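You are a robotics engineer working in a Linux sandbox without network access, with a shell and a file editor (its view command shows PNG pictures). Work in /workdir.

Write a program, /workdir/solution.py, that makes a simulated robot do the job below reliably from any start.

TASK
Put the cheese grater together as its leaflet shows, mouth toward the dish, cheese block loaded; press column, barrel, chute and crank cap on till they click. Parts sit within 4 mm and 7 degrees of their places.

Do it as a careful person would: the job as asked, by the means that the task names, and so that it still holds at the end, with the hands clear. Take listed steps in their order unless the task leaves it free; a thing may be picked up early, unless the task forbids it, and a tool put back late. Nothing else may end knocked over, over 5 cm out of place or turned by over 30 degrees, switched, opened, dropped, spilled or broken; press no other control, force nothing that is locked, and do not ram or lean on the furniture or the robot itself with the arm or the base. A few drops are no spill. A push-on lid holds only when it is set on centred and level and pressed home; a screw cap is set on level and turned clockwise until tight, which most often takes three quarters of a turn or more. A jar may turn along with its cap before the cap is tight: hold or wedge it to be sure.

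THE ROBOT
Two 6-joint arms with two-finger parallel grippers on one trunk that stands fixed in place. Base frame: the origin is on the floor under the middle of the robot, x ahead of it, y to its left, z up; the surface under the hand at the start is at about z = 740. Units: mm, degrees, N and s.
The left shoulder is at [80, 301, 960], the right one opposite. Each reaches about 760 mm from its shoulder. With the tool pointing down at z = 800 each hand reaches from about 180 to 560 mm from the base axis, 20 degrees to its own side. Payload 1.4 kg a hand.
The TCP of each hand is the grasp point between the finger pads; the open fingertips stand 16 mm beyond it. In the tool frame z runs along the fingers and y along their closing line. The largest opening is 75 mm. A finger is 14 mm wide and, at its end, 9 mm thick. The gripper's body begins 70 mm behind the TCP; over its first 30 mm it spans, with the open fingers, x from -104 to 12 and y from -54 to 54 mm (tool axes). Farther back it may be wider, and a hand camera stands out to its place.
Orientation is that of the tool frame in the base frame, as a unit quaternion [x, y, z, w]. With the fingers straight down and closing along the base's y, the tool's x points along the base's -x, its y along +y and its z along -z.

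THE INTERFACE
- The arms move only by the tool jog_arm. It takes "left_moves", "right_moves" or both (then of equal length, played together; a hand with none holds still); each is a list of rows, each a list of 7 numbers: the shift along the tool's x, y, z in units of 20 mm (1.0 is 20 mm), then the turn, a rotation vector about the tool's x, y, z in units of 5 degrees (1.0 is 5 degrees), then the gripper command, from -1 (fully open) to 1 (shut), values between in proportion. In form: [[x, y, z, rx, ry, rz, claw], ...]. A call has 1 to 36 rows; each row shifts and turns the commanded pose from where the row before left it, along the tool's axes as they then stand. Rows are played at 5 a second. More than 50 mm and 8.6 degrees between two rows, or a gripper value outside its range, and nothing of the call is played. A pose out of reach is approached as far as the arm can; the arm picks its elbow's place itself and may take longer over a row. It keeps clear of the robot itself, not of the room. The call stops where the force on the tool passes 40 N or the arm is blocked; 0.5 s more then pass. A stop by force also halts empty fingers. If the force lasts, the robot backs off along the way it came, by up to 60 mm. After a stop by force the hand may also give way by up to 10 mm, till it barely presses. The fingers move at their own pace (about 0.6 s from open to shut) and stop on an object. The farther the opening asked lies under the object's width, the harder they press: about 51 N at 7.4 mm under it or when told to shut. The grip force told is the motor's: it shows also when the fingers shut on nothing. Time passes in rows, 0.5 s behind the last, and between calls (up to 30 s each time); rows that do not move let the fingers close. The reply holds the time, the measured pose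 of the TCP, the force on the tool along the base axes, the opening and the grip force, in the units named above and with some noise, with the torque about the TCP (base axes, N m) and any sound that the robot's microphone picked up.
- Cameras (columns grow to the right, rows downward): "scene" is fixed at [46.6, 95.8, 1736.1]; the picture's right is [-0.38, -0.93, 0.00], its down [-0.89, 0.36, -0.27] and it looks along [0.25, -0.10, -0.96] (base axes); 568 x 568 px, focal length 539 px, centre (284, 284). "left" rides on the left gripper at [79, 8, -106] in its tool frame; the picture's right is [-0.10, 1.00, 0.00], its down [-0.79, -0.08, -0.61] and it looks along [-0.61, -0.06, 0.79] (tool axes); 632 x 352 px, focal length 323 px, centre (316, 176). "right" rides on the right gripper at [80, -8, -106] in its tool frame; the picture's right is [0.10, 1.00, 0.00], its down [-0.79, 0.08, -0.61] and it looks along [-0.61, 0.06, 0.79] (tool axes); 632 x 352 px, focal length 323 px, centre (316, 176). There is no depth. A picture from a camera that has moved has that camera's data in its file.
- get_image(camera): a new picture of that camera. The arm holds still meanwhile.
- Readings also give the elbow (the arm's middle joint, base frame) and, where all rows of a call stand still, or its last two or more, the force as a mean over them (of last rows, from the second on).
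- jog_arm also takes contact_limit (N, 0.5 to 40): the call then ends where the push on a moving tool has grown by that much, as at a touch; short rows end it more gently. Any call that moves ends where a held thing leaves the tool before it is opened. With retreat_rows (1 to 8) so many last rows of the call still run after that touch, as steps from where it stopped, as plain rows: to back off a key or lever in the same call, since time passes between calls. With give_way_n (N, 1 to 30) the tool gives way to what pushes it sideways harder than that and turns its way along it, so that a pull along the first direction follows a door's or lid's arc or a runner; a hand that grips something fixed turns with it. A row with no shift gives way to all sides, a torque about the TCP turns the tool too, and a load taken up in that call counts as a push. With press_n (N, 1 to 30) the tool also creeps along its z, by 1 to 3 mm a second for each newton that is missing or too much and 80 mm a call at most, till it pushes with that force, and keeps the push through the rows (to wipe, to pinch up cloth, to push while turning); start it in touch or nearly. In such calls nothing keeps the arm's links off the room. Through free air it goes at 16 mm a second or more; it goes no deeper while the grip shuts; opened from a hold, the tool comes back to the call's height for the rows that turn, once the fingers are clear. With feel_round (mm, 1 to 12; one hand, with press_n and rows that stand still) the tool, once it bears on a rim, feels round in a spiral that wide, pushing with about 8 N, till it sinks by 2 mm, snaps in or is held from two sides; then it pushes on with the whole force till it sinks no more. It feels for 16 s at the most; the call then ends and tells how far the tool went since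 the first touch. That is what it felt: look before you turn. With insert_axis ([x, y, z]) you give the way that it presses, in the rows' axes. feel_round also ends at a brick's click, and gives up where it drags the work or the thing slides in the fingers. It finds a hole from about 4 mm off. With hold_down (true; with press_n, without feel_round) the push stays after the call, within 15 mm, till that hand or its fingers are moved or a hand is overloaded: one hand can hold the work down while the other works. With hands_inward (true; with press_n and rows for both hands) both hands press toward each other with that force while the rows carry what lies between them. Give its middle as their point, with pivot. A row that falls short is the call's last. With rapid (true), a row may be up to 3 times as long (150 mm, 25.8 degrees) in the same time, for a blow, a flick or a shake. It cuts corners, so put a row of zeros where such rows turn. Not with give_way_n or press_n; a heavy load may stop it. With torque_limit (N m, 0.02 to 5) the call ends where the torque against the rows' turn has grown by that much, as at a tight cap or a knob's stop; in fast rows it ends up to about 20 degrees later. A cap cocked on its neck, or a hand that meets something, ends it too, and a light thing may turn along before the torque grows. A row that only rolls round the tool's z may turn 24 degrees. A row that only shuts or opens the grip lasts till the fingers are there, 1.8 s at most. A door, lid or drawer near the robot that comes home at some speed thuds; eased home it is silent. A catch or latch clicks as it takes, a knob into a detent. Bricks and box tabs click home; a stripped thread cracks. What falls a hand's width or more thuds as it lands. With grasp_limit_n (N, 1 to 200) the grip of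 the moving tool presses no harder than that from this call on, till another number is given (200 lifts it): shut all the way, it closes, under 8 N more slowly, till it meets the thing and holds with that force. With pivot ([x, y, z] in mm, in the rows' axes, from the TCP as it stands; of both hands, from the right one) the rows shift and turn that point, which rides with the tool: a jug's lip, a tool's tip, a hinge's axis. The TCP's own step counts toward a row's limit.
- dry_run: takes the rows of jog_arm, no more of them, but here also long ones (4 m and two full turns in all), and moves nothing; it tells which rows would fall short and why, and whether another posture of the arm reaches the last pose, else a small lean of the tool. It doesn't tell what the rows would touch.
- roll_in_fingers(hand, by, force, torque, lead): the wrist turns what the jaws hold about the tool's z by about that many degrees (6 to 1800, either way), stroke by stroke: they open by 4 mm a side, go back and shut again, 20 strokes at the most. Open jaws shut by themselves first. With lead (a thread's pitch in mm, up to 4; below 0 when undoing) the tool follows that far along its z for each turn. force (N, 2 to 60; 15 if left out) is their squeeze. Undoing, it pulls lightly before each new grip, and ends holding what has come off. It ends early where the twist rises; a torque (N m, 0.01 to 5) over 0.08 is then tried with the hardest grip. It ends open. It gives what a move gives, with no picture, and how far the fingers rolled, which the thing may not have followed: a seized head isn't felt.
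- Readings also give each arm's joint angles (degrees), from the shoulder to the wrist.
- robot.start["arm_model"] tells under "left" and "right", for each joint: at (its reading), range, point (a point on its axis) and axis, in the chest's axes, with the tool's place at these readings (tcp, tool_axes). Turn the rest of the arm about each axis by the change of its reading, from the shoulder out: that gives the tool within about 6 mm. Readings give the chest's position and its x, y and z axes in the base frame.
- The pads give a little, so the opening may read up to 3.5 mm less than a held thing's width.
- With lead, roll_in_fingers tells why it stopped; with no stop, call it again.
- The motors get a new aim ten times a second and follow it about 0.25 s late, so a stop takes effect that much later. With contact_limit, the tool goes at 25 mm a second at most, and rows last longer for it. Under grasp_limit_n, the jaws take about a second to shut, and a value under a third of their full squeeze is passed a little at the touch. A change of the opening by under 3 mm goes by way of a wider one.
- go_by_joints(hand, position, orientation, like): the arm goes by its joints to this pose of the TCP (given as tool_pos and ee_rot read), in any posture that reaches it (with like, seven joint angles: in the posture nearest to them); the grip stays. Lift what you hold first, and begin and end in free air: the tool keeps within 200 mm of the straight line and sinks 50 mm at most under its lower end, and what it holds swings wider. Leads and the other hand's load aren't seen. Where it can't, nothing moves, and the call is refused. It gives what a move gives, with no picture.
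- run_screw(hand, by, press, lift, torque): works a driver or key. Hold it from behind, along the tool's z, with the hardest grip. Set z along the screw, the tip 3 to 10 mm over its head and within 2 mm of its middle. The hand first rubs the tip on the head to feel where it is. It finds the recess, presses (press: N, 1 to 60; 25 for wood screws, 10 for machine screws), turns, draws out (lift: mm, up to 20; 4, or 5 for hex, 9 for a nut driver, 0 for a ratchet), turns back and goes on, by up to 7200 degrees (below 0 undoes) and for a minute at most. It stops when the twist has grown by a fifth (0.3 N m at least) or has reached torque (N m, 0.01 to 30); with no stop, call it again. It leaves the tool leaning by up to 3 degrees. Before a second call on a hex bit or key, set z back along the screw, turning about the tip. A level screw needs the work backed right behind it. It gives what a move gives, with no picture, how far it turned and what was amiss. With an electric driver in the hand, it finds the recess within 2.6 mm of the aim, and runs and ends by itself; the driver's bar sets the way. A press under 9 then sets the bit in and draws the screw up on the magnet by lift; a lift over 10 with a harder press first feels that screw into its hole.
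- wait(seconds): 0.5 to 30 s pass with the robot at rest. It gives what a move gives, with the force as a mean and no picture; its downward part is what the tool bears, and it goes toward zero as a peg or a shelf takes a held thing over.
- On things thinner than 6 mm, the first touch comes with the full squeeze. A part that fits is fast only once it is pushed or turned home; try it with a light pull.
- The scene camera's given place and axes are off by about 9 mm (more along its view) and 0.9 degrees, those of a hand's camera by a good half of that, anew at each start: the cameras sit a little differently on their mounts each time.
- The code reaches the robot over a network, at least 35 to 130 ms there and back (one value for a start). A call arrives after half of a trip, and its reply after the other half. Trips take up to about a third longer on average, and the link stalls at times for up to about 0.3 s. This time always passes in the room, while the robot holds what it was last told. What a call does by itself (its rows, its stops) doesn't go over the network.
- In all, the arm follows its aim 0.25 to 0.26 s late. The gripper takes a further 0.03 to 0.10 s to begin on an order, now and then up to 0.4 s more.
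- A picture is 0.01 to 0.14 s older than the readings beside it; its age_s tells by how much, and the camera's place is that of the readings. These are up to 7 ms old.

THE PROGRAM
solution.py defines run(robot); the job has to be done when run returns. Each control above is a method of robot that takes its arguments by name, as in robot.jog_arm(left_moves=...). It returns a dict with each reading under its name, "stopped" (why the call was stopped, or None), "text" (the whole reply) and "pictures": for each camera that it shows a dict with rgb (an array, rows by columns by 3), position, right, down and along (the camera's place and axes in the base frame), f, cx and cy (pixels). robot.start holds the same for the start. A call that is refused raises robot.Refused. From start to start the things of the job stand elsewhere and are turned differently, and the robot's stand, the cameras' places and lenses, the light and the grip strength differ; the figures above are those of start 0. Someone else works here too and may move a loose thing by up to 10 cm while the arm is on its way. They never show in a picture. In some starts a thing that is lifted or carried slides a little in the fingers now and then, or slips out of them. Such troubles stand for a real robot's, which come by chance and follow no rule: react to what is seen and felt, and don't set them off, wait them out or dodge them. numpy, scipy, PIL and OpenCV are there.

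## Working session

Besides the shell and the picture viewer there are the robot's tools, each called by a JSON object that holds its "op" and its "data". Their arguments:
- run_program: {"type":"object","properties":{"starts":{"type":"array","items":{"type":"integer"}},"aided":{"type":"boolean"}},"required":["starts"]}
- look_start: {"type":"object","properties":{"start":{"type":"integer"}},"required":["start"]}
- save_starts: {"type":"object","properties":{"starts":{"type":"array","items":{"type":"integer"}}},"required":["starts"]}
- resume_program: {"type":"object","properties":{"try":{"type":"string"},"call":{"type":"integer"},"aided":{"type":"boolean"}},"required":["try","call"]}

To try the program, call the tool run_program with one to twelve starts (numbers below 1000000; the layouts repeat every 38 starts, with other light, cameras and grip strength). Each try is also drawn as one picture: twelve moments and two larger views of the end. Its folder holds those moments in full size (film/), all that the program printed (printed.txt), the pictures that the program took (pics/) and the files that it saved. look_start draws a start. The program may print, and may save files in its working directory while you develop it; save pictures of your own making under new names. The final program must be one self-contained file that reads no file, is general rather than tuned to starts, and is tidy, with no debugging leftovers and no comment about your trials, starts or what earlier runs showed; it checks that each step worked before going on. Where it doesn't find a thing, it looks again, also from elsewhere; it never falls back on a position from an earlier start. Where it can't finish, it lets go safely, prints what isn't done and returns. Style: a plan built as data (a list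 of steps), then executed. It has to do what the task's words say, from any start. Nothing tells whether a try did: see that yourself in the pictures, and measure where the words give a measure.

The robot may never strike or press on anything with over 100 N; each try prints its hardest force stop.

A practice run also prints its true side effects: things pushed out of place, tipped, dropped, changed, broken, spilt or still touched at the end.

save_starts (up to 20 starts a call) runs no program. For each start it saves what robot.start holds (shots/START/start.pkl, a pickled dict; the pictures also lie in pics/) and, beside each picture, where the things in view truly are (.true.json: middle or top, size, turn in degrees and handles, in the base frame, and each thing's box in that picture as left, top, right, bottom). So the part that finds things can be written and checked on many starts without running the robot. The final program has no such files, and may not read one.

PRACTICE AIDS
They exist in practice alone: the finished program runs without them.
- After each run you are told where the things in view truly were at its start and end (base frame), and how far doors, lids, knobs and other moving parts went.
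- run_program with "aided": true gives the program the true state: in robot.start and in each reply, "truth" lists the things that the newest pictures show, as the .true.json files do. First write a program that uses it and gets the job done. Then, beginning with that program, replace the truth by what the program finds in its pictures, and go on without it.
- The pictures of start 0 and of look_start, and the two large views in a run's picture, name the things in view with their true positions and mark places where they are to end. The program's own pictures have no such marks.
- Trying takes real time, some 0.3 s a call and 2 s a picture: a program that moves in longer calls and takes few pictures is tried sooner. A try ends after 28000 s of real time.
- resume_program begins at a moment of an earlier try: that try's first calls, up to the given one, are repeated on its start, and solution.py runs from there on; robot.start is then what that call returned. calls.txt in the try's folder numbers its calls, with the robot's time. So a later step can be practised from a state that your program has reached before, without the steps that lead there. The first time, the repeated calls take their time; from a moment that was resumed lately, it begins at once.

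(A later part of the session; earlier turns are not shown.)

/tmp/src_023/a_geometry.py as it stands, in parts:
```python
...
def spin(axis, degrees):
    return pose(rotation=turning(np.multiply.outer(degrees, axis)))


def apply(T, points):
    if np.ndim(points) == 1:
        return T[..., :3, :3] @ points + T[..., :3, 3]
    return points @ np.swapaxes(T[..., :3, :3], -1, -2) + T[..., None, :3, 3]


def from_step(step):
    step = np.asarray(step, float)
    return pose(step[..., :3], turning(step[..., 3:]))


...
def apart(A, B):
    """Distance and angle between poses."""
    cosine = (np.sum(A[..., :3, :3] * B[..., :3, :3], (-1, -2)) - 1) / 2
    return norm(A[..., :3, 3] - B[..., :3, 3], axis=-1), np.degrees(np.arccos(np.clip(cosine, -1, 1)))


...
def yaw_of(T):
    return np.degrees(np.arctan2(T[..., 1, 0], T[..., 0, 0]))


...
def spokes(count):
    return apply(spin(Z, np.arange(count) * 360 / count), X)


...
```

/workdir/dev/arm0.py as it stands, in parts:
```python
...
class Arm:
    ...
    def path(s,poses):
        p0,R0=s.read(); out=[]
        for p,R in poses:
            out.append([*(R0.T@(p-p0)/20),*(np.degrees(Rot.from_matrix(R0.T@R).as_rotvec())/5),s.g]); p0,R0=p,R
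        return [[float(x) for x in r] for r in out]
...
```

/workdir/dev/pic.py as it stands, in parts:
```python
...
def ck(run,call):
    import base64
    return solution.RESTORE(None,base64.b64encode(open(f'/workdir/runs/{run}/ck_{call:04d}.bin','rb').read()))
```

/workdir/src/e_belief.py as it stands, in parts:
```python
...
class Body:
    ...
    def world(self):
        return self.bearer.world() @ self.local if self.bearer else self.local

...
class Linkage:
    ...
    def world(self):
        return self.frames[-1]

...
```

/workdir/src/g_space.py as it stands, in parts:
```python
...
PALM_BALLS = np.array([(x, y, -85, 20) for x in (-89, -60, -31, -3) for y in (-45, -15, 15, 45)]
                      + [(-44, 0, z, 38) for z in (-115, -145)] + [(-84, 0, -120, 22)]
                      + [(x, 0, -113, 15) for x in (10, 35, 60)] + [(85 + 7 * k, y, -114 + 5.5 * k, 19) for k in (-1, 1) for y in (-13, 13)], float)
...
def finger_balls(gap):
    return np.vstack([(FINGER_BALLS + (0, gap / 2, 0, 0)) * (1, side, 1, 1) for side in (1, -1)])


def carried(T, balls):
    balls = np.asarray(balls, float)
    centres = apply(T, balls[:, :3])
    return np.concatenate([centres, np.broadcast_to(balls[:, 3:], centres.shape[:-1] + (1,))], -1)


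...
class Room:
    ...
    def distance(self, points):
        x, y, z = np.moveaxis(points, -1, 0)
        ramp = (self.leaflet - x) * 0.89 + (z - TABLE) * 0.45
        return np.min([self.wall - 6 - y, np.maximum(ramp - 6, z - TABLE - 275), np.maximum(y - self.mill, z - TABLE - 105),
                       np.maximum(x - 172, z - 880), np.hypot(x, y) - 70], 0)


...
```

View /workdir/view/a.png

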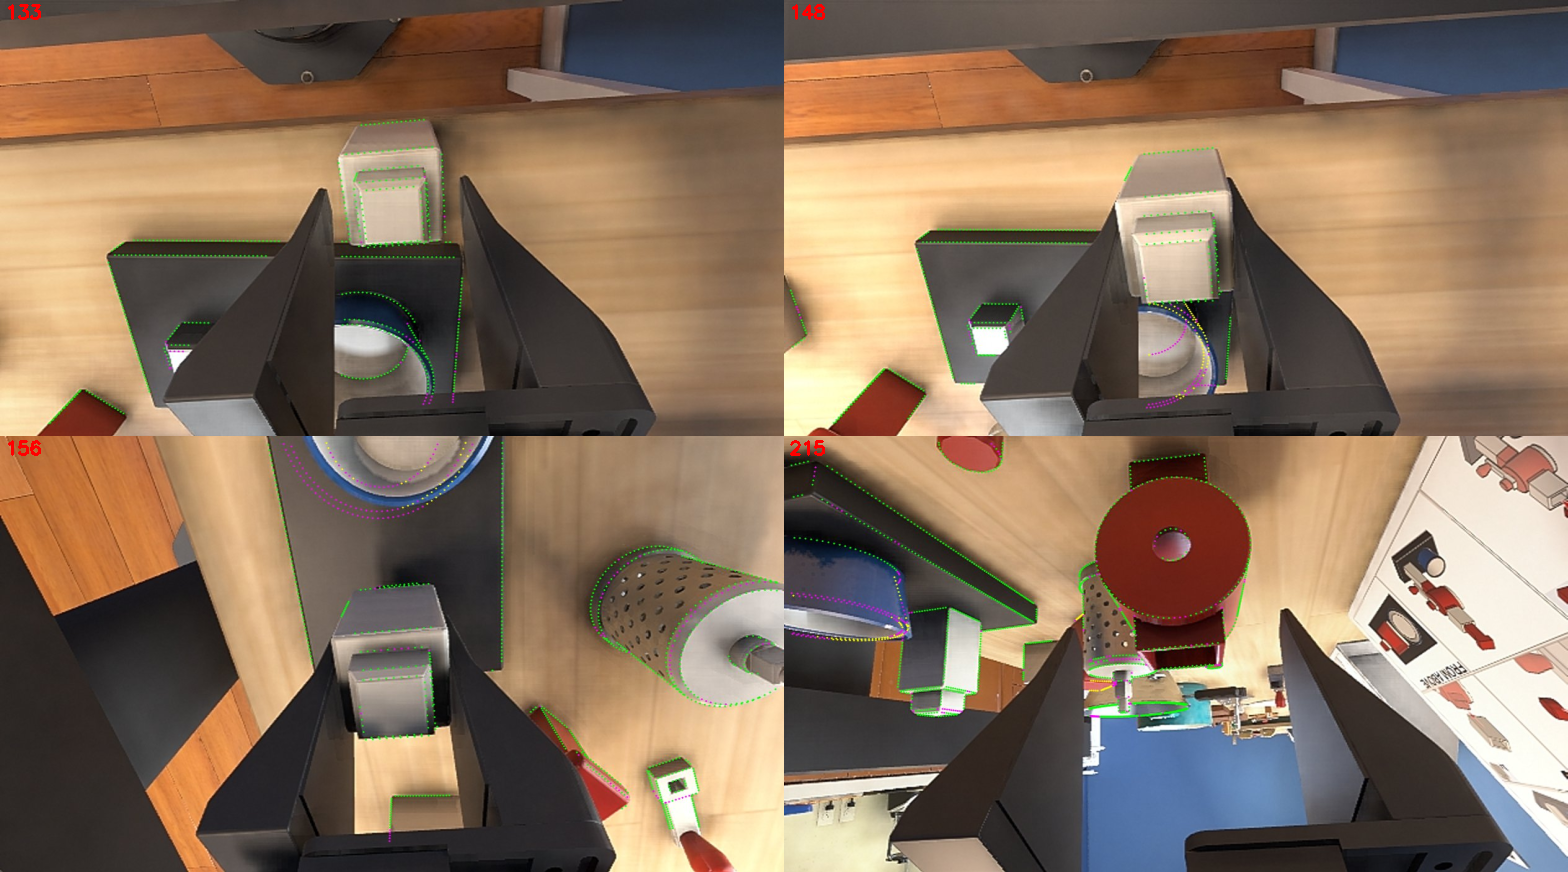

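```bash
cd /workdir && cat src/c_parts.py && cat dev/pic.py && cat dev/devlog.py | head -120
```

```text
# ---------------------------------------------------------------- the parts
# Each has its origin in the middle of the face that it stands on.

WOOD, RED, YELLOW, PALE, DARK, BLUE = range(6)


def catalogue():
    s = {name: Shape() for name in (*LOOKS, "square")}
    s["square"].SPACING, s["cap"].SPACING = 0.8, 1.3
    s["foot"].prism([(85, 50, 0), (85, 50, 17.1)], bevel=2.7)
    s["foot"].prism([(11, 11, 17.1), (11, 11, 33.7), (9, 9, 35.7)], shift(45), bevel=0.3, stands=True)
    s["foot"].lathe([(35, 17.1), (29.8, 17.1), (29.8, 13.1), (0, 13.1)], shift(-35.5), rims=[1])
    s["dish"].lathe([(0, 0), (25.3, 0), (36, 34), (32.9, 34), (24.8, 4.8), (0, 4.8)], bevel=1.0,
                    bore=[(24.8, 4.8), (33.2, 35)])
    s["column"].prism([(17, 17, 0), (17, 17, 54)], bevel=0.7)
    s["column"].prism([(11, 11, 54), (11, 11, 67), (9, 9, 69)], bevel=0.3, stands=True)
    s["barrel"].lathe([(26.6, -27), (26.6, -32), (29.5, -32), (29.5, 32), (6.4, 32), (6.4, 28)],
                      shift(z=48) @ spin(Y, 90), bore=[(26.6, -33), (26.6, 28)])
    s["barrel"].prism([(19.8, 16.9, 68), (19.8, 16.9, 86)], shift(4), hole=(16.8, 13.9), rims=[1])
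    s["barrel"].prism([(16.7, 16.2, 0), (16.7, 16.2, 28)], shift(4), rims=[0])
    s["drum"].lathe([(21.7, 9), (21.7, 0), (27.2, 0), (27.2, 9.7), (0, 9.7)])
    s["drum"].lathe([(0, 9.7), (25, 9.7), (25, 64.1), (25, 66.5), (22.7, 68.8), (0, 68.8)], bevel=0.3, rims=[2, 3, 4])
    s["drum"].lathe([(0, 68.8), (6, 68.8), (6, 76.3), (0, 76.3)])
    s["drum"].lathe([(0, 76.3), (4, 76.3), (4, 85), (0, 85)], rims=[], smooth=[])
    s["square"].prism([(4, 4, 76.3), (4, 4, 85)], bevel=0.3, stands=True)
    s["drum"].lathe([(0, 85), (3.4, 85), (3.4, 96), (0, 96)], bevel=1.0, rims=[2])
    s["crank"].prism([(11, 11, 0), (11, 11, 9.9)], shift(-25.2), hole=(4.4, 4.4))
    s["crank"].prism([(25.5, 8.1, 0), (25.5, 8.1, 5.8)], shift(9.4), bevel=1.0)
    s["crank"].lathe([(0, 5.8), (5.3, 5.8), (10, 26.5), (8.5, 37.7), (0, 37.7)], shift(26.2), bevel=2.0, rims=[1, 3])
    s["cap"].lathe([(0, 0), (10.2, 0), (10.2, 14.7), (0, 14.7)], bevel=1.3)
    s["chute"].prism([(23.5, 20.4, 0), (23.5, 20.4, 42.8)], hole=(16.9, 13.9))
    s["cheese"].prism([(14.9, 11.9, 0), (14.9, 11.9, 35.9)], bevel=1.3)
    s["pusher"].prism([(15.8, 13.1, 0), (15.8, 13.1, 51.3)], rims=[0])
    s["pusher"].prism([(21.8, 18.8, 50.3), (21.8, 18.8, 61.6)], bevel=3.2)
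    s["hopper"].lathe([(0, 0), (55, 0), (79, 60), (75, 60), (50, 3), (0, 3)], rims=[2, 3], smooth=[], bore=[(50, 3), (75.5, 61)])
    s["hopper"].block(shift(113), (37, 11), (0, 62))
    return {name: shape.done() for name, shape in s.items()}


# For each: the colours that its mark shows, the main one first; its other colours; the mark, a level ring
# (x, y, z, radius); the turn after which it looks the same; the share of its edges that a picture should bear out.
LOOKS = {
    "foot": ((DARK,), (PALE, BLUE), (0, 0, 17, 28), 360, 0.62),
    "hopper": ((PALE, WOOD, DARK, BLUE), (), (0, 0, 60, 40), 1, 0.55),
    "barrel": ((RED,), (DARK,), (0, 0, 55, 22), 360, 0.58),
    "drum": ((PALE,), (WOOD, DARK), (0, 0, 69, 17), 1, 0.5),
    "dish": ((PALE,), (BLUE, DARK), (0, 0, 34, 22), 1, 0.55),
    "pusher": ((RED,), (), (0, 0, 58, 14), 180, 0.6),
    "chute": ((PALE,), (WOOD, DARK), (0, 0, 43, 19), 180, 0.58),
    "column": ((PALE,), (WOOD, DARK), (0, 0, 62, 8), 90, 0.48),
    "cheese": ((YELLOW,), (), (0, 0, 28, 8), 180, 0.67),
    "crank": ((RED,), (PALE, DARK), (26.2, 0, 30, 5), 360, 0.62),
    "cap": ((RED,), (), (0, 0, 12, 6), 1, 0.65),
}

# The turns (rotation vectors) by which each may come to lie when it is not upright.
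TOPPLES = {
    "barrel": [(73, 0, 0), (-73, 0, 0), (109, 0, 0), (-109, 0, 0), (0, 90, 0), (0, -90, 0), (180, 0, 0)],
    "drum": [(0, 92.2, 0)],
    "dish": [(180, 0, 0), (0, 72.5, 0)],
    "pusher": [(83.5, 0, 0), (0, 83.2, 0), (180, 0, 0)],
    "chute": [(90, 0, 0), (0, 90, 0), (180, 0, 0)],
    "column": [(0, 90, 0)],
    "cheese": [(90, 0, 0), (0, 90, 0)],
    "crank": [(87, 5, 0), (-87, 5, 0), (0, -152.7, 0), (0, 87, 0)],
    "cap": [(0, 90, 0), (180, 0, 0)],
}

# Two parts look alike either way up, but for a socket underneath: points just inside its rim, and just outside.
RING = spokes(36)
SQUARE_RING = RING / np.abs(RING).max(1, keepdims=True)
SOCKETS = {"cap": np.array([1.8 * RING, 6 * RING]), "chute": SQUARE_RING * np.array([[[18.6, 15.7, 0]], [[21.6, 18.6, 0]]])}

# A finger's outline in the tool frame, from its inner face outward: along its back, and along the far edge of its pad.
FINGER_BACK = np.array([[6.6, 2.1, 14], [7.25, 2.3, 10], [7.45, 3.2, 4], [7.43, 4.67, -4], [7.34, 6.05, -12],
                        [7.77, 8.59, -20], [7.71, 12.08, -28], [7.75, 15.36, -36], [7.73, 18.73, -44], [8.03, 21.7, -52]])
FINGER_EDGE = np.array([[-5.19, 0, 14], [-9.94, 0, 10], [-15.22, 0, 4], [-21.02, 0, -4], [-25.93, 0, -12],
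                        [-31.13, 0, -20], [-36.29, 0, -28], [-41.76, 0, -36], [-47.76, 0, -44]])
FINGER_TIP = np.array([[5.3, 0.3, 16], [5.3, 1.7, 16]])


def both_fingers(points, gap):
    return [(points + Y * gap / 2) * (1, side, 1) for side in (1, -1)]


def finger_shape(gap):
    shape = Shape()
    for outline in (FINGER_BACK, FINGER_EDGE, FINGER_TIP):
        for points in both_fingers(outline, gap):
            for p, q in zip(points, points[1:]):
                shape.line(p, q, X, -Z, 0.0)
    shape.solid(grid((-9, -8), (0, 1), (-80, -79)))
    return shape.done()
import sys,glob,json,os; sys.path.insert(0,'/workdir')
from solution import *
import solution
def pic(run,call):
    calls=[int(l.split()[0]) for l in open(f'/workdir/runs/{run}/calls.txt') if 'get_image' in l]
    files=sorted([f for f in glob.glob(f'/workdir/runs/{run}/pics/*.png') if not os.path.basename(f).startswith('000')],key=lambda f:int(os.path.basename(f).split('_')[0]))
    f=files[calls.index(call)]; j=json.load(open(f[:-4]+'.json'))
    v=View(cv2.imread(f)[:,:,::-1],j['f'],(j['cx']-.5,j['cy']-.5))
    return v,pose(j['position'],Rotation.from_matrix(np.c_[j['right'],j['down'],j['along']]).as_matrix()),f
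def ck(run,call):
    import base64
    return solution.RESTORE(None,base64.b64encode(open(f'/workdir/runs/{run}/ck_{call:04d}.bin','rb').read()))
# dev-only logging
import pickle, time, io, base64, traceback, zlib, re
np.set_printoptions(precision=1, suppress=True, linewidth=250)
_NAMES={'grater foot':'foot','cheese dish':'dish','grater column':'column','grater barrel':'barrel','grater drum':'drum','grater crank':'crank','crank cap':'cap','feed chute':'chute','cheese block':'cheese','cheese pusher':'pusher'}
_S=dict(calls=0,truth={},f=None,t=0,n=0)
def P(*a):
    if _S['f'] is None: _S['f']=open('log.txt','w')
    print(f"[{_S['calls']} {_S['t']:.0f}s]",*a,file=_S['f'],flush=True)
def DEBUG(*a): pass
def DOUBT(p,m,own):
    if not (m.support>p.support+(-0.1 if own>.6 else .15) and m.surprise<30) and (m.sighting.share>.4): _S.setdefault('doubt',[]).append(f'{p.name}(s{m.support:.2f} n{m.count} u{m.surprise:.0f} c{own:.2f} v{m.sighting.share:.2f})')
class Counting:
    def __init__(s,r): s.r=r; s.start=r.start; s.Refused=r.Refused
    def __getattr__(s,n):
        def f(**k):
            _S['calls']+=1
            out=getattr(s.r,n)(**k); _S['t']=out.get('time_s',_S['t'])
            tr=out.get('truth')
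            if tr and n=='get_image':
                for t in (tr['things'] if isinstance(tr,dict) else tr):
                    if t['name'] in _NAMES: _S['truth'][_NAMES[t['name']]]=(_S['calls'],t)
            return out
        return f
def _fmt(T): return f"{T[:3,3]} yaw {yaw_of(T):.0f} tilt {np.degrees(np.arccos(np.clip(T[2,2],-1,1))):.0f}"
def _tr(n):
    if n not in _S['truth']: return ''
    c,t=_S['truth'][n]; return f"truth@{c} {t['centre']} yaw {t['yaw']} tilt {t['tilt']} z {t['foot_top_z']}"
def LOG(kind,c,*a):
    if kind=='jog':
        rows,opt,r=a
        for h in c.hands:
            if h.held: _S.setdefault('was',{}).pop(h.held.name,None)
        for k,v in rows.items():
            h=c.hands[k.startswith('right')]; v=np.array(v); W=h.world()
            P(' jog',h.name[0],len(v),'sum',(v[:,:6].sum(0)*c.ROW),'at',W[:3,3],'F',h.force,'gap',h.gap,opt or '',r['stopped'] or '')
        t=[l for l in r['text'].splitlines() if l and not re.match(r'(left|right|time|chest|truth)',l)]
        if t: P('   text:',' | '.join(t)[:400])
    elif kind=='look':
        h,view,m=a; seen=inv(h.camera.world())
        P('LOOK',h.name[0],' '.join(f'{n}:{x.support:.2f}/{x.count}/{x.surprise:.0f}' for n,x in m.items()),'| miss',[p.name for p in c.parts.values() if p.misses and p.known()],'lost',[p.name for p in c.parts.values() if not p.known()],*_S.pop('doubt',[]))
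        for n,(k,t) in _S['truth'].items():
            p=c.parts[n]; was=_S.setdefault('was',{}).get(n)
            if p.bearer is not None and not (was and was[2] is p.bearer): _S['was'].pop(n,None); was=None
            if p.bearer in c.hands: continue
            if was and (norm(np.subtract(was[1],t['centre']))>6 or n=='foot' and abs(was[3]-t['yaw'])>3): P('MOVED',n,was[0],was[1],was[3],'->',k,t['centre'],t['yaw'],'tilt',t['tilt'])
            if k==_S['calls'] or was: _S['was'][n]=(k,t['centre'],p.bearer,t['yaw'])
        if h.held: P('   held',to_step(h.held.local))
        im=cv2.resize(view.rgb[:,:,::-1],None,fx=2,fy=2,interpolation=cv2.INTER_CUBIC); kn=c.scene.known()
        for p in kn:
            at=seen@p.world(); s=Sighting(view,p.shape,at,[(o.shape,seen@o.world()) for o in kn if o is not p],reach=3)
            if not len(s.points): continue
            for q,w in zip(view.project(apply(at,s.points))*2+.5,s.equations(at,1.0)[2]):
                cv2.circle(im,(int(q[0]*16),int(q[1]*16)),14,((0,255,0) if p.name in m else (0,255,255)) if w>.3 else (255,0,255),-1,cv2.LINE_AA,4)
        cv2.imwrite(f"look_{_S['calls']:04d}.jpg",im,[cv2.IMWRITE_JPEG_QUALITY,85])
    elif kind=='fingers':
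        h,m=a; P('fingers',h.name,m and round(m.support,2),h.camera.local[:3,3])
    elif kind=='choose':
        p,taking,ending,stops,scores=a
        P('CHOOSE',p.name,_fmt(p.world()),_tr(p.name),f'take {taking.max():.0f} end {ending.max():.0f} direct {np.minimum(taking,ending.max(0)).max():.0f} stops {len(stops)} score {scores.max():.0f}')
    elif kind=='press':
        j,n=a; P('PRESS',n,j.part.name,f'left {j.track().left():.1f}',to_step(inv(j.base.world()@j.at)@j.part.world()),'F',j.hand.force,'clicks',c.clicks,c.pops)
    elif kind=='slide':
        t,=a; P('  slide',t.hand.name[0],f'short {t.short():.1f} left {t.left():.1f} push {t.push:.1f} res {-t.hand.force@t.way:.1f} side',t.miss()-t.way*t.short(),'F',t.hand.force,'lag',t.hand.lag)
    elif kind=='feel':
        t,w,d=a; P('  feel',f'short {t.short():.1f} left {t.left():.1f} res {-t.hand.force@t.way:.1f} drag {d:.1f} want',w,'at',w-t.aside(),'F',t.hand.force,f'{apart(t.end,t.hand.world())[1]:.1f}')
    elif kind=='step':
        h,t,p=a; P('  step',h.name[0],'miss',apply(t,p)-apply(h.world(),p),f'{apart(t,h.world())[1]:.1f}','lag',h.lag)
    elif kind=='seated':
        p,at=a; P('SEATED',p.name,p in c.seated,p in c.snapped,to_step(inv(at)@p.local) if p.bearer else 'OFF',_tr(p.name),'|',_tr(p.bearer.name) if p.bearer else '')
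    elif kind=='stand': P('STAND',_fmt(a[0]),'->',_fmt(a[1]),[p.name for p in a[2]],_tr('foot'))
    elif kind=='SETBACK': P('SETBACK',' < '.join(re.findall(r', in (\w+)',a[0])[::-1]),'::',a[0].strip().splitlines()[-1][-150:])
    elif kind=='rolled': P('ROLLED',_fmt(a[0].world()),'x',a[0].world()[:3,0]*57.3,_tr('drum'))
    else: P(kind,*a)
class _Pk(pickle.Pickler):
    def persistent_id(s,o):
        if isinstance(o,type) and globals().get(o.__name__) is o and o.__module__==Shape.__module__: return ('class',o.__name__)
        if isinstance(o,(Counting,View,Grasps,Move)): return ('none',)
        if isinstance(o,Shape): return ('none',)
    def reducer_override(s,o):
        if type(o).__module__==Shape.__module__ and not isinstance(o,type): return (object.__new__,(type(o),),o.__dict__)
        return NotImplemented
class _Un(pickle.Unpickler):
    def persistent_load(s,i): return globals()[i[1]] if i[0]=='class' else None
def CHECKPOINT(c,tag):
    b=io.BytesIO(); _Pk(b).dump((c,_S['calls'])); open(f"ck_{_S['calls']:04d}.bin",'wb').write(zlib.compress(b.getvalue())); P('STEP',tag,*(['ROOM',round(c.room.wall),round(c.room.leaflet),round(c.room.mill),[len(b) for b in c.room.borders.values()]] if 'dish' in tag or 'end'==tag else []),f'clicks {c.clicks}-{c.pops}/{len(c.snapped)}')
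def RESTORE(robot,blob):
    c,_S['calls']=_Un(io.BytesIO(zlib.decompress(base64.b64decode(blob)))).load(); c.robot=robot; sh=catalogue()
    for n,p in c.parts.items(): p.shape=sh[n]; p.rests[0]=HERE; p.over=shift(z=2*p.shape.middle[2])@spin(X,180); p.colours,p.shades,p.mark,p.period,p.support=LOOKS[n]; p.lay_at=getattr(p,"lay_at",HERE)
    PATCH(c,robot); c.scene.square=sh['square']; c.grasps={n:Grasps(n,c.parts.get(n,c.parts["drum"]).shape) for n in GRIPS}
    return c
def PATCH(c,robot): c.waiting=[]; c.pops_before=getattr(c,"pops_before",None) or {p:0 for p in c.parts.values()}
```

```bash
cd /workdir && grep -E '^\[(13[0-9]|14[0-8]) ' runs/029_start117/log.txt | cut -c1-200; ls runs/029_start117 | grep ck_; cat dev/fing.py | head -60; ls runs/029_start117/film | head -20
```

```text
[130 188s]  jog l 2 sum [ 1.6 -0.8 11.4  0.1  0.2 -0.3] at [226.9 193.1 810.9] F [-0.3  0.   2.1] gap 47.5  
[130 188s]   step l miss [ 0.1 -0.3  1.1] 0.4 lag [-0.   0.3 -0.1 -0.1 -0.8  0.6]
[131 189s]  jog l 3 sum [ 1.1 -1.  11.5  0.2  0.5 -0.3] at [223.  191.  799.2] F [-1.2  0.4  1.3] gap 47.5  
[131 189s]   step l miss [0.5 1.1 2. ] 0.1 lag [-0.1 -0.1 -0.  -0.  -0.5  0.2]
[132 190s]  jog l 1 sum [0. 0. 0. 0. 0. 0.] at [223.1 190.9 799.2] F [-1.3  2.   1.4] gap 47.5  
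[133 190s] LOOK l foot:0.81/250/4 column:0.72/172/1 dish:0.73/109/1 pusher:0.95/43/4 | miss [] lost []
[134 192s]  jog l 2 sum [-0.1 -1.   9.4  0.2 -0.  -0. ] at [221.4 190.4 790.2] F [ 0.4 -0.3  2. ] gap 47.5  
[134 192s]   step l miss [-0.4  1.4  2.1] 0.2 lag [-0.3 -0.1  0.1 -0.1 -0.5  0.3]
[135 193s]  jog l 2 sum [ 0.   1.1  7.1  0.  -0.  -0. ] at [215.5 190.7 785.6] F [-0.8 -1.   5.1] gap 47.5  
[135 193s]   step l miss [ 3.6  1.2 -0.4] 1.3 lag [ 0.1 -0.1 -0.  -0.9  0.5  0.3]
[136 194s]  jog l 2 sum [-1.4  2.5  8.1 -1.  -0.5  0.3] at [212.6 188.2 779.6] F [-2.1 -0.5 10.1] gap 47.7  
[136 194s]   step l miss [ 4.6  3.6 -1.6] 1.9 lag [ 0.   0.   0.1 -1.1  2.3  0.5]
[137 195s]  jog l 2 sum [-3.5  2.5 -0.6 -0.7 -1.1 -0.3] at [213.2 188.3 779.1] F [-1.1 -3.3  9.3] gap 47.8  
[137 195s]   step l miss [ 4.   3.5 -1.1] 2.0 lag [ 0.1 -0.3  0.1 -0.9  2.4  0.8]
[138 196s]  jog l 2 sum [-4.1  1.1 -0.9 -0.9 -0.9  0.1] at [214.2 189.9 779.5] F [-2.2 -0.9  6.7] gap 47.7  
[138 196s]   step l miss [ 2.9  1.9 -1.5] 1.2 lag [ 0.  -0.  -0.4 -0.9  1.7  0.7]
[139 197s]  jog l 2 sum [-1.   1.2  1.4 -0.6 -0.1 -0.1] at [214.6 190.8 779.2] F [-3.8 -0.8 11.4] gap 47.7  
[139 197s]   step l miss [ 2.5  1.  -1.2] 0.9 lag [-0.2  0.   0.1 -1.3  0.9  0.7]
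[140 198s]  jog l 2 sum [-0.8  1.1 -0.2 -0.  -0.4 -0.4] at [215.  191.6 778.7] F [-0.8 -3.2 11. ] gap 47.7  
[140 198s]   step l miss [ 2.1  0.2 -0.7] 0.5 lag [-0.2  0.1 -0.1 -0.8  1.   0.8]
[141 199s]  jog l 2 sum [-1.9 -0.5 -0.  -0.  -0.1 -0.1] at [215.9 192.  779.1] F [-4.4 -1.3 11.2] gap 47.6  
[141 199s]   step l miss [ 1.2 -0.2 -1.1] 0.5 lag [ 0.1  0.1 -0.1 -1.1  0.9  0.8]
[142 200s]  jog l 2 sum [ 1.6  0.8  1.2 -0.2  0.1  0.1] at [215.9 192.2 779.1] F [-4.2 -1.4 11.9] gap 47.5  
[142 200s]   step l miss [ 1.2 -0.4 -1.1] 0.5 lag [ 0.2  0.1  0.2 -1.1  0.8  0.7]
[143 201s]  jog l 2 sum [-1.1 -0.4 -0.6  0.1 -0.4  0. ] at [216.2 192.4 778.8] F [-0.5 -1.2  9. ] gap 47.5  
[143 201s]   step l miss [ 0.9 -0.6 -0.8] 0.3 lag [-0.   0.1  0.1 -0.8  0.6  0.6]
[144 202s]  jog l 3 sum [0. 0. 0. 0. 0. 0.] at [218.  192.9 777.8] F [-3.2 -1.5 10.9] gap 33.3 {'grasp_limit_n': 200} 
[145 203s]  jog l 4 sum [  7.5   0.5 -23.7  -0.2   0.6  -0.1] at [230.2 196.2 793.9] F [ 0.9  0.8 -2.3] gap 33.3  
[145 203s]   step l miss [-12.2  -3.3   6.5] 3.9 lag [-0.  -0.6  0.2  2.8 -3.1 -0.7]
[146 205s]  jog l 4 sum [ 16.2  -3.7 -26.4   2.3   2.9   0.4] at [219.1 193.5 822.2] F [-0.1 -0.9 -2.6] gap 33.3  
[146 205s]   step l miss [-1.1 -0.6  0.6] 0.9 lag [-0.2 -0.2 -0.1  0.8 -1.1 -1.2]
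[147 206s]  jog l 1 sum [0. 0. 0. 0. 0. 0.] at [218.8 193.3 822.4] F [ 0.1 -1.3 -1.8] gap 33.3  
[148 206s] LOOK l foot:0.79/260/3 column:0.73/119/8 pusher:0.94/71/0 chute:0.54/22/1 | miss [] lost [] dish(s0.37 n132 u0 c1.00 v0.42)
[148 206s] MOVED dish 133 [308.0, 165.0, 770.0] -93.0 -> 148 [317.0, 169.0, 774.0] -97.0 tilt 9
[148 206s]    held [-12.6   0.3  37.5   0.1 164.8  -0.5]
ck_0000.bin
ck_0066.bin
ck_0124.bin
ck_0180.bin
ck_0259.bin
from base import *
E0={'left':from_step([79.6,8.0,-107.1,-28.42,-31.33,91.77]),'right':from_step([79.5,-7.8,-106.3,-30.55,-27.7,81.07])}
ZO=np.array([16,14,10,4,-4,-12,-20,-28,-36,-44,-52,-60.]); ZI=np.array([16,14,10,4,-4,-12,-20,-28,-36,-44.])
def build(P,gap):
    xo,yo,xi=P[:12],P[12:24],P[24:34]
    s=Shape(); s.SPACING=1.5
    for sg in (1,-1):
        for c in (np.c_[xo,sg*(yo+gap/2),ZO],np.c_[xi,sg*np.full(10,gap/2),ZI],np.array([[xo[0]/2+xi[0]/2,sg*(gap/2+y),16+P[34]] for y in (0.3,1.7)])):
            for a,b in zip(c,c[1:]):
                n=max(2,int(abs(a[2]-b[2])/1.5)); sh=(np.arange(n)+.5)/n
                s.crease(a+sh[:,None]*(b-a),b-a,X,X,0.)
    s.creases=np.vstack(s.creases); s.cones=np.zeros((0,9)); s.middle=np.zeros(3); s.radius=1
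    s.edges=lambda eye:(s.creases[:,:3],s.creases[:,3:6],s.creases[:,:3]*0,np.ones(len(s.creases),bool),np.ones(len(s.creases),bool))
    return s
def back(px,E,n,d):
    r=E[:3,:3]@np.array([(px[0]-315.5)/322.6,(px[1]-175.5)/322.6,1]); t=(d-n@E[:3,3])/(n@r); return E[:3,3]+t*r
if __name__=='__main__':
  E=E0['right']
  o=np.array([back(p,E,np.array([1,0,.09]),4+1.44) for p in [(405,138),(410,146),(430,175),(450,200),(480,225),(510,250),(545,285),(565,310)]])
  i=np.array([back(p,E,Y,37.5) for p in [(399,139),(394,160),(392,175),(394,250),(395,350)]])
  print(o,i)
  data={}
  for s in range(40):
    d=pickle.load(open(f'../shots/{s}/start.pkl','rb'))
    for h in E0: data[(s,h)]=[(d['pictures'][h],75.)]
  for s in [1,2,3,5,7,16]:
    for e in pickle.load(open(f'../runs/007_start{s}/log.pkl','rb')): data[(s,e['h'])].append((e['pic'],max(0,e['read'][e['h']+'_finger_gap'])))
  o[:,2]+=16-o[0,2]; i[:,2]+=16-i[0,2]
  P=np.r_[np.interp(-ZO,-o[:,2],o[:,0]),np.interp(-ZO,-o[:,2],o[:,1]-37.5),np.interp(-ZI,-i[:,2],i[:,0]),0]
  P[:12]+=2-P[0]; P[12:24]+=2-P[12]; P[24:34]+=-2-P[24]; print(P)
  PR=np.diag([1/3**2,1/3**2,1/6**2]+[1/.4**2]*3)
  def fit(k,M,sched):
    pics=[(View(p),build(P,g)) for p,g in data[k][:3]]
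    for reach,blur in sched:
        sg=[Sighting(v,s,inv(E0[k[1]]@from_step(M)),[],reach) for v,s in pics]
        for it in range(4):
            at=inv(E0[k[1]]@from_step(M)); H=PR.copy(); g=-PR@M
            for s in sg:
                J,r,w=s.equations(at,blur); J=-J@adjoint(inv(at)); w=w/blur**2/4; H+=J.T@(J*w[:,None]); g+=J.T@(w*r)
            M=M+np.linalg.solve(H,g)
    return M,np.mean([s.support(inv(E0[k[1]]@from_step(M))) for s in sg])
  def coarse(k):
    v=View(data[k][0][0]); s=Sighting(v,build(P,75),inv(E0[k[1]]),[],1,2); Pc=apply(inv(E0[k[1]]),s.points)
    G=np.stack(np.meshgrid(np.arange(-9,9.1,.75),np.arange(-9,9.1,.75),np.arange(-16,16.1,2)),-1).reshape(-1,3)
    px=v.project(Pc[None]-G[:,None]); st=v.strength(px,s.normals[None]); sc=(st**2/(st**2+.05**2)*v.free(px)).sum(1)
    return np.r_[G[sc.argmax()],0,0,0]
  M={}
  for rnd in range(3):
    keys=[k for k in data if rnd==2 or k[0] in(1,2,3,5,7,16)]
    for k in keys:
        M[k]=fit(k,coarse(k),[(8,3),(5,2),(4,1.5)])[0]
    for reach,blur in [[(14,6),(12,5),(10,4),(8,3),(8,3),(6,2),(6,2)],[(8,3),(6,2),(5,1.5),(4,1.2),(4,1)],[(5,1.5),(4,1),(4,1),(3,.8),(3,.8)]][rnd]:
        nv=35+6*len(keys); H=np.zeros((nv,nv)); g=np.zeros(nv); H[:35,:35]+=np.eye(35)*.05; sup={}
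        H[34,34]+=100; g[34]-=100*P[34]
        for a in (0,12,24):
          for j in range(a+1,a+(11 if a<24 else 9)):
            z=ZO[j-a-1:j-a+2]; r=np.zeros(nv); r[j-1]=1/(z[0]-z[1]); r[j+1]=1/(z[1]-z[2]); r[j]=-r[j-1]-r[j+1]; r*=8 if a==0 else 2; H+=np.outer(r,r); g-=r*(r[:35]@P)
        b=build(P,0).creases[:,:3]; dP=np.array([build(P+np.eye(35)[j],0).creases[:,:3]-b for j in range(35)])
        for j,k in enumerate(keys):
            o=35+6*j; H[o:o+6,o:o+6]+=PR; g[o:o+6]-=PR@M[k]; at=inv(E0[k[1]]@from_step(M[k]))
00_0s.png
01_18s.png
02_47s.png
03_66s.png
04_85s.png
05_114s.png
06_134s.png
07_173s.png
08_206s.png
09_242s.png
10_318s.png
11_361s.png
```

```bash
cd /workdir && cat > /tmp/d1.py <<'E'
import sys; sys.path.insert(0,'/workdir/dev')
from pic import *
c=ck('029_start117',124)
h=c.hands[0]; col=c.parts['column']; dish=c.parts['dish']
print(col.world()[:3,3],dish.world()[:3,3], c.parts['foot'].world()[:3,3], yaw_of(c.parts['foot'].world()))
g=c.grasps['column']
held=from_step([-12.6,0.3,37.5,0.1,164.8,-0.5])
k=np.argmin(np.add(*apart(g.poses,inv(held)))); 
for roll in (0,90,180,270):
    T=col.world()@spin(Z,roll)@g.poses[k]
    print(roll,T[:3,3],T[:3,2]*10,T[:3,0]*10)
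    for name,B in (('fing',finger_balls(47.7)),('palm',PALM_BALLS)):
        b=carried(T,B); d=dish.shape.distance(apply(inv(dish.world()),b[:,:3]))-b[:,3]
        i=d.argmin(); print('  ',name,d.min(),B[i])
    rim=apply(inv(T)@dish.world(),spokes(36)*36+34*Z)
    if roll==0 or 1:
        o=np.argsort(rim[:,2])[:14:2]; print(rim[o])
E
python /tmp/d1.py; rm -f view/a.png; cp runs/029_start117/film/08_206s.png view/a.png; python -c "
import cv2; print(cv2.imread('/workdir/view/a.png').shape)"
```

```text
[217.3 191.9 740. ] [308.2 169.2 753.8] [304.8 133.2 740.2] -93.56349089122844
0 [217.3 191.9 778. ] [-2.6 -0.1 -9.7] [-9.7 -0.3  2.6]
   fing 3.8161290561835965 [-41.  -31.9 -31.    8. ]
   palm 29.05988392209747 [-89. -45. -85.  20.]
[[-119.   -28.6  -42.3]
 [-118.   -34.8  -42. ]
 [-115.9  -40.6  -41.4]
 [-112.8  -46.1  -40.6]
 [-108.9  -50.9  -39.6]
 [-104.2  -54.9  -38.3]
 [ -99.   -58.   -36.9]]
90 [217.3 191.9 778. ] [ 0.1 -2.6 -9.7] [ 0.3 -9.7  2.6]
   fing 24.286876314326193 [  3.  -28.4  11.5   4.5]
   palm 58.194844784385054 [ -3. -45. -85.  20.]
[[  -7.7  -93.4  -12.2]
 [  -6.6  -99.5  -11.9]
 [  -4.5 -105.4  -11.4]
 [  -1.4 -110.8  -10.6]
 [   2.5 -115.6   -9.6]
 [   7.2 -119.7   -8.4]
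 [  12.4 -122.8   -7. ]]
180 [217.3 191.9 778. ] [ 2.6  0.1 -9.7] [9.7 0.3 2.6]
   fing 43.82462348040134 [ 3.  28.4 11.5  4.5]
   palm 86.91906144612051 [ -3.  15. -85.  20.]
[[54.9 28.3  4.6]
 [55.9 34.5  4.8]
 [58.  40.4  5.4]
 [61.  45.8  6.2]
 [64.9 50.6  7.2]
 [69.5 54.7  8.4]
 [74.7 57.8  9.8]]
270 [217.3 191.9 778. ] [-0.1  2.6 -9.7] [-0.3  9.7  2.6]
   fing 18.518655612303604 [-30.9  31.9 -31.    8. ]
   palm 46.30592762059416 [-31.  45. -85.  20.]
[[-56.5  93.1 -25.5]
 [-55.5  99.2 -25.2]
 [-53.4 105.1 -24.7]
 [-50.4 110.6 -23.9]
 [-46.5 115.4 -22.9]
 [-41.9 119.5 -21.6]
 [-36.7 122.6 -20.2]]
(400, 640, 3)
```

View /workdir/view/a.png

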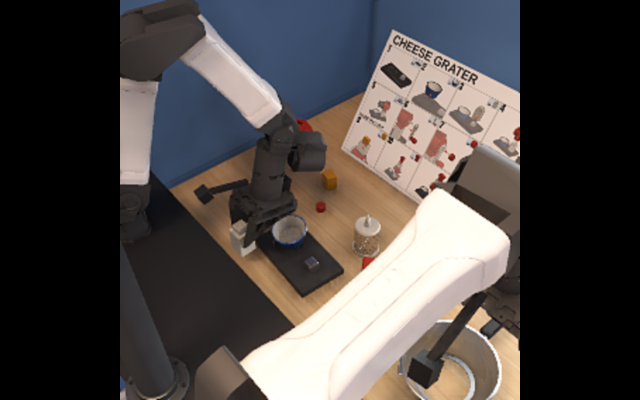

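```bash
cd /workdir && cat dev/main.py build.py dev/mksab.sh dev/sab.py && cat src/k_planner.py
```

```text
def run(robot):
    robot=Counting(robot)
    try:
        f=RESTORE(robot,BLOB) if BLOB else Fitter(robot)
        execute(f); CHECKPOINT(f,'end')
    except Exception: P('CRASH',traceback.format_exc()); print(traceback.format_exc()[-300:])
"""python build.py final | dev [devmain.py] [checkpoint.bin]"""
import sys,glob,base64
HEAD='''"""Puts the cheese grater together as its leaflet shows."""

from dataclasses import dataclass
from itertools import compress, islice

import cv2
import numpy as np
from numpy.linalg import inv, norm
from scipy.linalg import block_diag
from scipy.spatial import ConvexHull
from scipy.spatial.distance import cdist
from scipy.spatial.transform import Rotation
'''
src='\n\n'.join([HEAD]+[open(f).read() for f in sorted(glob.glob('/workdir/src/[a-z]_*.py'))])
if sys.argv[1]=='final':
    src=''.join(l for l in src.splitlines(True) if not l.rstrip().endswith('# dev'))
else:
    src+='\n'+open('/workdir/dev/devlog.py').read()
    src+='\nBLOB=%r\n'%(base64.b64encode(open(sys.argv[3],'rb').read()).decode() if len(sys.argv)>3 else None)
    src+=open(sys.argv[2] if len(sys.argv)>2 else '/workdir/dev/main.py').read()
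compile(src,'solution.py','exec')
open('/workdir/solution.py','w').write(src)
print(len(src.splitlines()),'lines')
#!/bin/bash
# mksab.sh "python config" [checkpoint]
cd /workdir; (echo "CONFIG='''$1'''"; cat dev/sab.py dev/main.py) > /tmp/sabmain.py; python build.py dev /tmp/sabmain.py $2
DROPS=['dish','column','barrel','drum','crank','cap','chute','cheese','pusher']; SHOW=['cap','chute']; SHOVE=[]
exec(CONFIG)
_follow=Driver.follow; _pick=Handler.pick; _fetch=Fitter.fetch
def follow2(s,hand,route):
    if hand.held and hand.held.name in DROPS and not _S.get('showing'):
        DROPS.remove(hand.held.name); r=s.robot; P('SABOTAGE drop',hand.held.name)
        class R:
            Refused=r.Refused
            def jog_arm(_,**k):
                s.robot=r; m=k[hand.name+'_moves']; n=len(m)//2
                for row in m[max(n-2,0):n+2]: row[6]=-1.0
                return r.jog_arm(**k)
        s.robot=R()
    _follow(s,hand,route)
def pick2(s,part,move,away):
    _pick(s,part,move,away)
    if part.name in SHOW:
        SHOW.remove(part.name); h=move.hand; _S['showing']=1
        Ts=np.array([pose((x,60*h.side,z))@spin(Z,a)@spin(X,-h.side*t)@DOWN for x in (380,450) for z in (950,1000) for a in (-30,0,30) for t in (50,65,80)])
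        ok=leeway(h.joints_at(Ts))>8; T=Ts[ok][(Ts[ok]@part.local)[:,2,2].argmin()]
        s.go(h,T); W=part.world(); s.set_gap(s.other(h),OPEN)
        s.look_at(s.other(h),W[:3,3],150,side=-W[:3,2]+0.3*Z); P('SHOWN',part.name); s.park(s.other(h)); _S['showing']=0
def fetch2(s,seat):
    m=_fetch(s,seat)
    if seat.part in SHOVE:
        SHOVE.remove(seat.part); f=s.parts['foot']; a=s.rng.uniform(0,360); f.local=f.local@spin(Z,a)@shift(25)@spin(Z,8-a); P('SABOTAGE shove')
    return m
Driver.follow=follow2; Handler.pick=pick2; Fitter.fetch=fetch2
# ---------------------------------------------------------------- choosing hands, grasps and stops

LIFT = 45 * Z
YAWS = spin(Z, np.arange(0, 360, 20))


@dataclass
class Move:
    """One carry: which hand takes the part by which of its grasps, and to which goal or first to which stop on the table.

    `tools` are the poses in which a hand will take or leave the part on its whole way."""
    hand: Hand
    grasps: Grasps
    index: int
    score: float
    goal: int = None
    stop: np.ndarray = None
    origin: np.ndarray = None
    tools: np.ndarray = None

    def __post_init__(self):
        self.grasp, self.width, self.gap = (values[self.index] for values in (self.grasps.poses, self.grasps.widths, self.grasps.gaps))


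def dragging(start, ends, shares):
    """The poses at these shares of a straight drag over the table, to each of these ends."""
    ends, shares = inv(start) @ ends, np.array(shares)
    return start @ pose(ends[..., None, :3, 3] * shares[:, None]) @ spin(Z, yaw_of(ends)[..., None] * shares)


def assembled(stand):
    """The poses of the parts of the finished grater, in their order."""
    built = {"foot": stand}
    for seat in SEATS:
        built[seat.part] = built[seat.base] @ seat.at
    return built


class Planner(Cell):
    STOP_COST = 7.0

    def __init__(self, robot):
        super().__init__(robot)
        self.grasps = {name: Grasps(name, self.parts.get(name, self.parts["drum"]).shape) for name in GRIPS}
        self.restlessness, self.waiting = 0.0, []

    def spots(self, part, radius, shunned=None):
        """Spots on the table that are well apart from each other, and by this radius from the other things and some balls."""
        (near, right), (far, left) = self.span
        spots = grid(np.arange(near + max(radius - 25, 0), far + 1, 12), np.arange(right, left + 1, 12), [TABLE + 8])
        space = self.space([part])
        space.balls = shunned
        balls = np.c_[spots, np.full(len(spots), radius)][:, None] + np.outer((0, 2 * part.shape.middle[2] - 20), (0, 0, 1, 0))
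        room = space.clearance(balls, 30, table=False)
        room -= 0.01 * norm(spots[:, :2] - (400, 60), axis=1)
        while room.max() > 6:
            spot = spots[room.argmax()]
            room[norm(spots - spot, axis=1) < 42] = 0
            yield standing(*spot[:2], 0)

    def stops(self, part, shunned=None):
        """For each free spot, the poses in which the part may be left there: upright, as it last lay, or a drum on its side."""
        rests, radius = [YAWS[:5] if part.period == 1 else YAWS], norm(part.shape.corners[:, :2], axis=1).max()
        if part.name == "drum" or part.lay_at[2, 2] < 0.99:
            lying = spin(Y, 92.2) @ spin(Z, (0, 90, 180, 270)) if part.name == "drum" else part.lay_at
            rests += [*part.shape.resting(YAWS[:, None] @ lying)]
            radius = max(radius, 0.82 * part.shape.radius)
        return (spot @ np.vstack(rests) for spot in self.spots(part, radius, shunned))

    def choose(self, part, lift, goals, away, costs, without=()):
        """The first carry on the best way of the part to one of these poses, if need be by way of the table."""
        grasps, space = self.grasps[part.name], self.space([part, *without])

        def rate(places, away):
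            return np.hstack([grasps.rate(hand, space, places, away) for hand in self.hands])

        def weaker(a, b):
            return 0.8 * np.minimum(a, b) + 0.1 * (a + b)

        taking, ending = rate(part.world()[None], lift)[0], rate(goals, away) - costs
        enough = weaker(taking.max(), ending.max()) - self.STOP_COST - 2
        scores = weaker(taking, ending.max(0))
        stops, stopping = [HERE], np.full((1, len(scores)), -np.inf)
        onward, worth = stopping, ending.max(0)
        for tried, places in enumerate(self.stops(part)):
            if scores.max() >= enough - 0.7 * tried:
                break
            stops, stopping, worth = [*stops, *places], np.vstack([stopping, rate(places, LIFT)]), ending.max(0)
            for _ in range(3):
                onward = weaker(stopping, weaker(stopping, worth).max(1, keepdims=True)) - self.STOP_COST
                worth = np.maximum(worth, onward.max(0))
            scores = weaker(taking, worth)
        first = (scores + self.restlessness * self.rng.random(len(scores))).argmax()
        LOG("choose", self, part, taking, ending, stops, scores)  # dev
        side, index = divmod(first, len(grasps.poses))
        move, way = Move(self.hands[side], grasps, index, scores[first]), [(part.world(), first)]
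        while len(way) < 7 and ending[:, grasp := way[-1][1]].max() < onward[:, grasp].max():
            stop = onward[:, grasp].argmax()
            way += [(stops[stop], grasp), (stops[stop], weaker(stopping[stop], worth).argmax())]
        move.goal, move.stop = ending[:, way[-1][1]].argmax(), way[1][0] if way[1:] else None
        move.tools = np.array([place @ grasps.poses[grasp % len(grasps.poses)] for place, grasp in (*way, (goals[move.goal], way[-1][1]))])
        return move

    def grater(self, stand, before):
        """The room with the grater on this stand, as far as it is built when the turn of some part comes."""
        built = assembled(stand)
        placed = [(self.parts[name].shape, built[name]) for name in list(built)[:list(built).index(before)]]
        return Space(self.room, placed + [(part.shape, part.world()) for part in self.scene.known() if part.name == "hopper"])

    def reach_later(self, part, places, stand):
        """How well a part could be picked up from these places when its turn comes."""
        space = self.grater(stand, part.name)
        return np.max([self.grasps[part.name].rate(hand, space, places, LIFT) for hand in self.hands], (0, 2))

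    def hemmed_in(self):
        """The loose parts over which the grater would grow."""
        stand = self.parts["foot"].world()
        return [part for part in self.loose() if part.name != "dish"
                and self.reach_later(part, part.world()[None], stand)[0] < min(self.reach_later(part, part.world()[None], shift(y=999))[0] - 4, 24)]

    def ease(self, stand):
        """How well one hand could work at the crank and the other at the mouth, with the foot standing so."""
        built, space = assembled(stand), self.grater(stand, "drum")
        built["flange"], built["drum"], axis = built["drum"], built["drum"] @ shift(z=-9), built["drum"][:3, 2]

        def rate(name, hand, away):
            grasps = self.grasps[name]
            return grasps.rate(hand, space, built[name][None], away * axis)[0, grasps.standing | (away < 0)].max()

        best = -np.inf
        for hand in self.hands:
            if (crank := rate("crank", hand, 45)) > 0:
                other = self.other(hand)
                best = max(best, min(crank, rate("cap", hand, 35), rate("flange", other, -20), rate("drum", other, -80)))
        return best

    def choose_stand(self):
        """The shortest drag of the foot to where the work is easy, and the loose parts that are in its way."""
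        foot, grasps, loose = self.parts["foot"], self.grasps["foot"], self.loose()
        start = foot.world()
        yaws = [yaw_of(start), *grid((90, -90), (0, 12, -12, 24, -24)).sum(1)]
        x, y, yaw = grid(np.arange(260, 540, 20), np.arange(-60, 200, 20), yaws).T
        ways = dragging(start, standing(x, y, yaw), np.linspace(0, 1, 9))
        corners = apply(ways, foot.shape.corners[foot.shape.corners[:, 2] < 1])
        front = min(self.span[0][0] - 15, corners[0, 0, :, 0].min())
        clear = (self.room.distance(corners) > 25) & (corners[..., 0] > front) & (corners[..., 1] > self.room.mill + 185)
        into = inv(ways)
        hit = np.array([foot.shape.distance(apply(into, np.r_[apply(part.world(), part.shape.middle)[:2], TABLE + 5])).min(1)
                        < norm(part.shape.corners[:, :2], axis=1).max() + 10 for part in loose]).T
        costs = np.add(*apart(start, ways[:, -1])) + 70 * hit.sum(1)
        for k in sorted(np.flatnonzero(clear[:, -1].all(1)), key=costs.__getitem__):
            if self.ease(ways[k, -1]) > 32:
                blockers = list(compress(loose, hit[k]))
                space = self.space([foot, *blockers, self.parts["dish"]] if self.parts["dish"].bearer else [foot, *blockers])
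                scores = np.array([grasps.rate(hand, space, ways[k], 0 * Z).min(0) for hand in self.hands])
                if scores.max() > 15:
                    side, index = np.unravel_index(scores.argmax(), scores.shape)
                    return Move(self.hands[side], grasps, index, scores.max()), ways[k], blockers
        raise Setback("no better place was found for the foot")
```

```bash
cd /workdir && python - <<'E'
import json,glob,numpy as np
for s in range(38):
    th={}
    for f in glob.glob(f'shots/{s}/pics/*.true.json'):
        j=json.load(open(f)); 
        for t in (j['things'] if isinstance(j,dict) else j): th[t['name']]=t
    if 'grater column' not in th: continue
    c=np.array(th['grater column']['centre'][:2])
    d=sorted((round(float(np.linalg.norm(np.array(t['centre'][:2])-c))),n) for n,t in th.items() if n!='grater column')
    if d[0][0]>105: print(s,c,d[:3])
E
```

```text
0 [254. 239.] [(139, 'grater foot'), (151, 'cheese dish'), (192, 'crank cap')]
3 [218. 189.] [(106, 'grater foot'), (206, 'cheese dish'), (211, 'crank cap')]
4 [465. 310.] [(109, 'grater drum'), (115, 'grater barrel'), (131, 'cheese pusher')]
6 [461. 265.] [(109, 'grater drum'), (147, 'grater barrel'), (154, 'cheese dish')]
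9 [508. 335.] [(120, 'grater crank'), (134, 'grater barrel'), (154, 'cheese dish')]
11 [363. 323.] [(130, 'grater barrel'), (173, 'grater crank'), (243, 'cheese pusher')]
17 [301. 161.] [(114, 'grater foot'), (193, 'cheese dish'), (239, 'grater barrel')]
19 [424. 327.] [(120, 'grater barrel'), (150, 'grater foot'), (272, 'grater drum')]
22 [370. 363.] [(110, 'grater barrel'), (151, 'grater foot'), (169, 'cheese dish')]
25 [319. 354.] [(240, 'grater barrel'), (255, 'grater foot'), (264, 'grater drum')]
26 [486. -48.] [(132, 'cheese pusher'), (156, 'feed chute'), (159, 'grater foot')]
33 [492. 373.] [(124, 'crank cap'), (142, 'grater barrel'), (199, 'grater drum')]
34 [309. 292.] [(137, 'grater barrel'), (194, 'grater foot'), (217, 'grater drum')]
```

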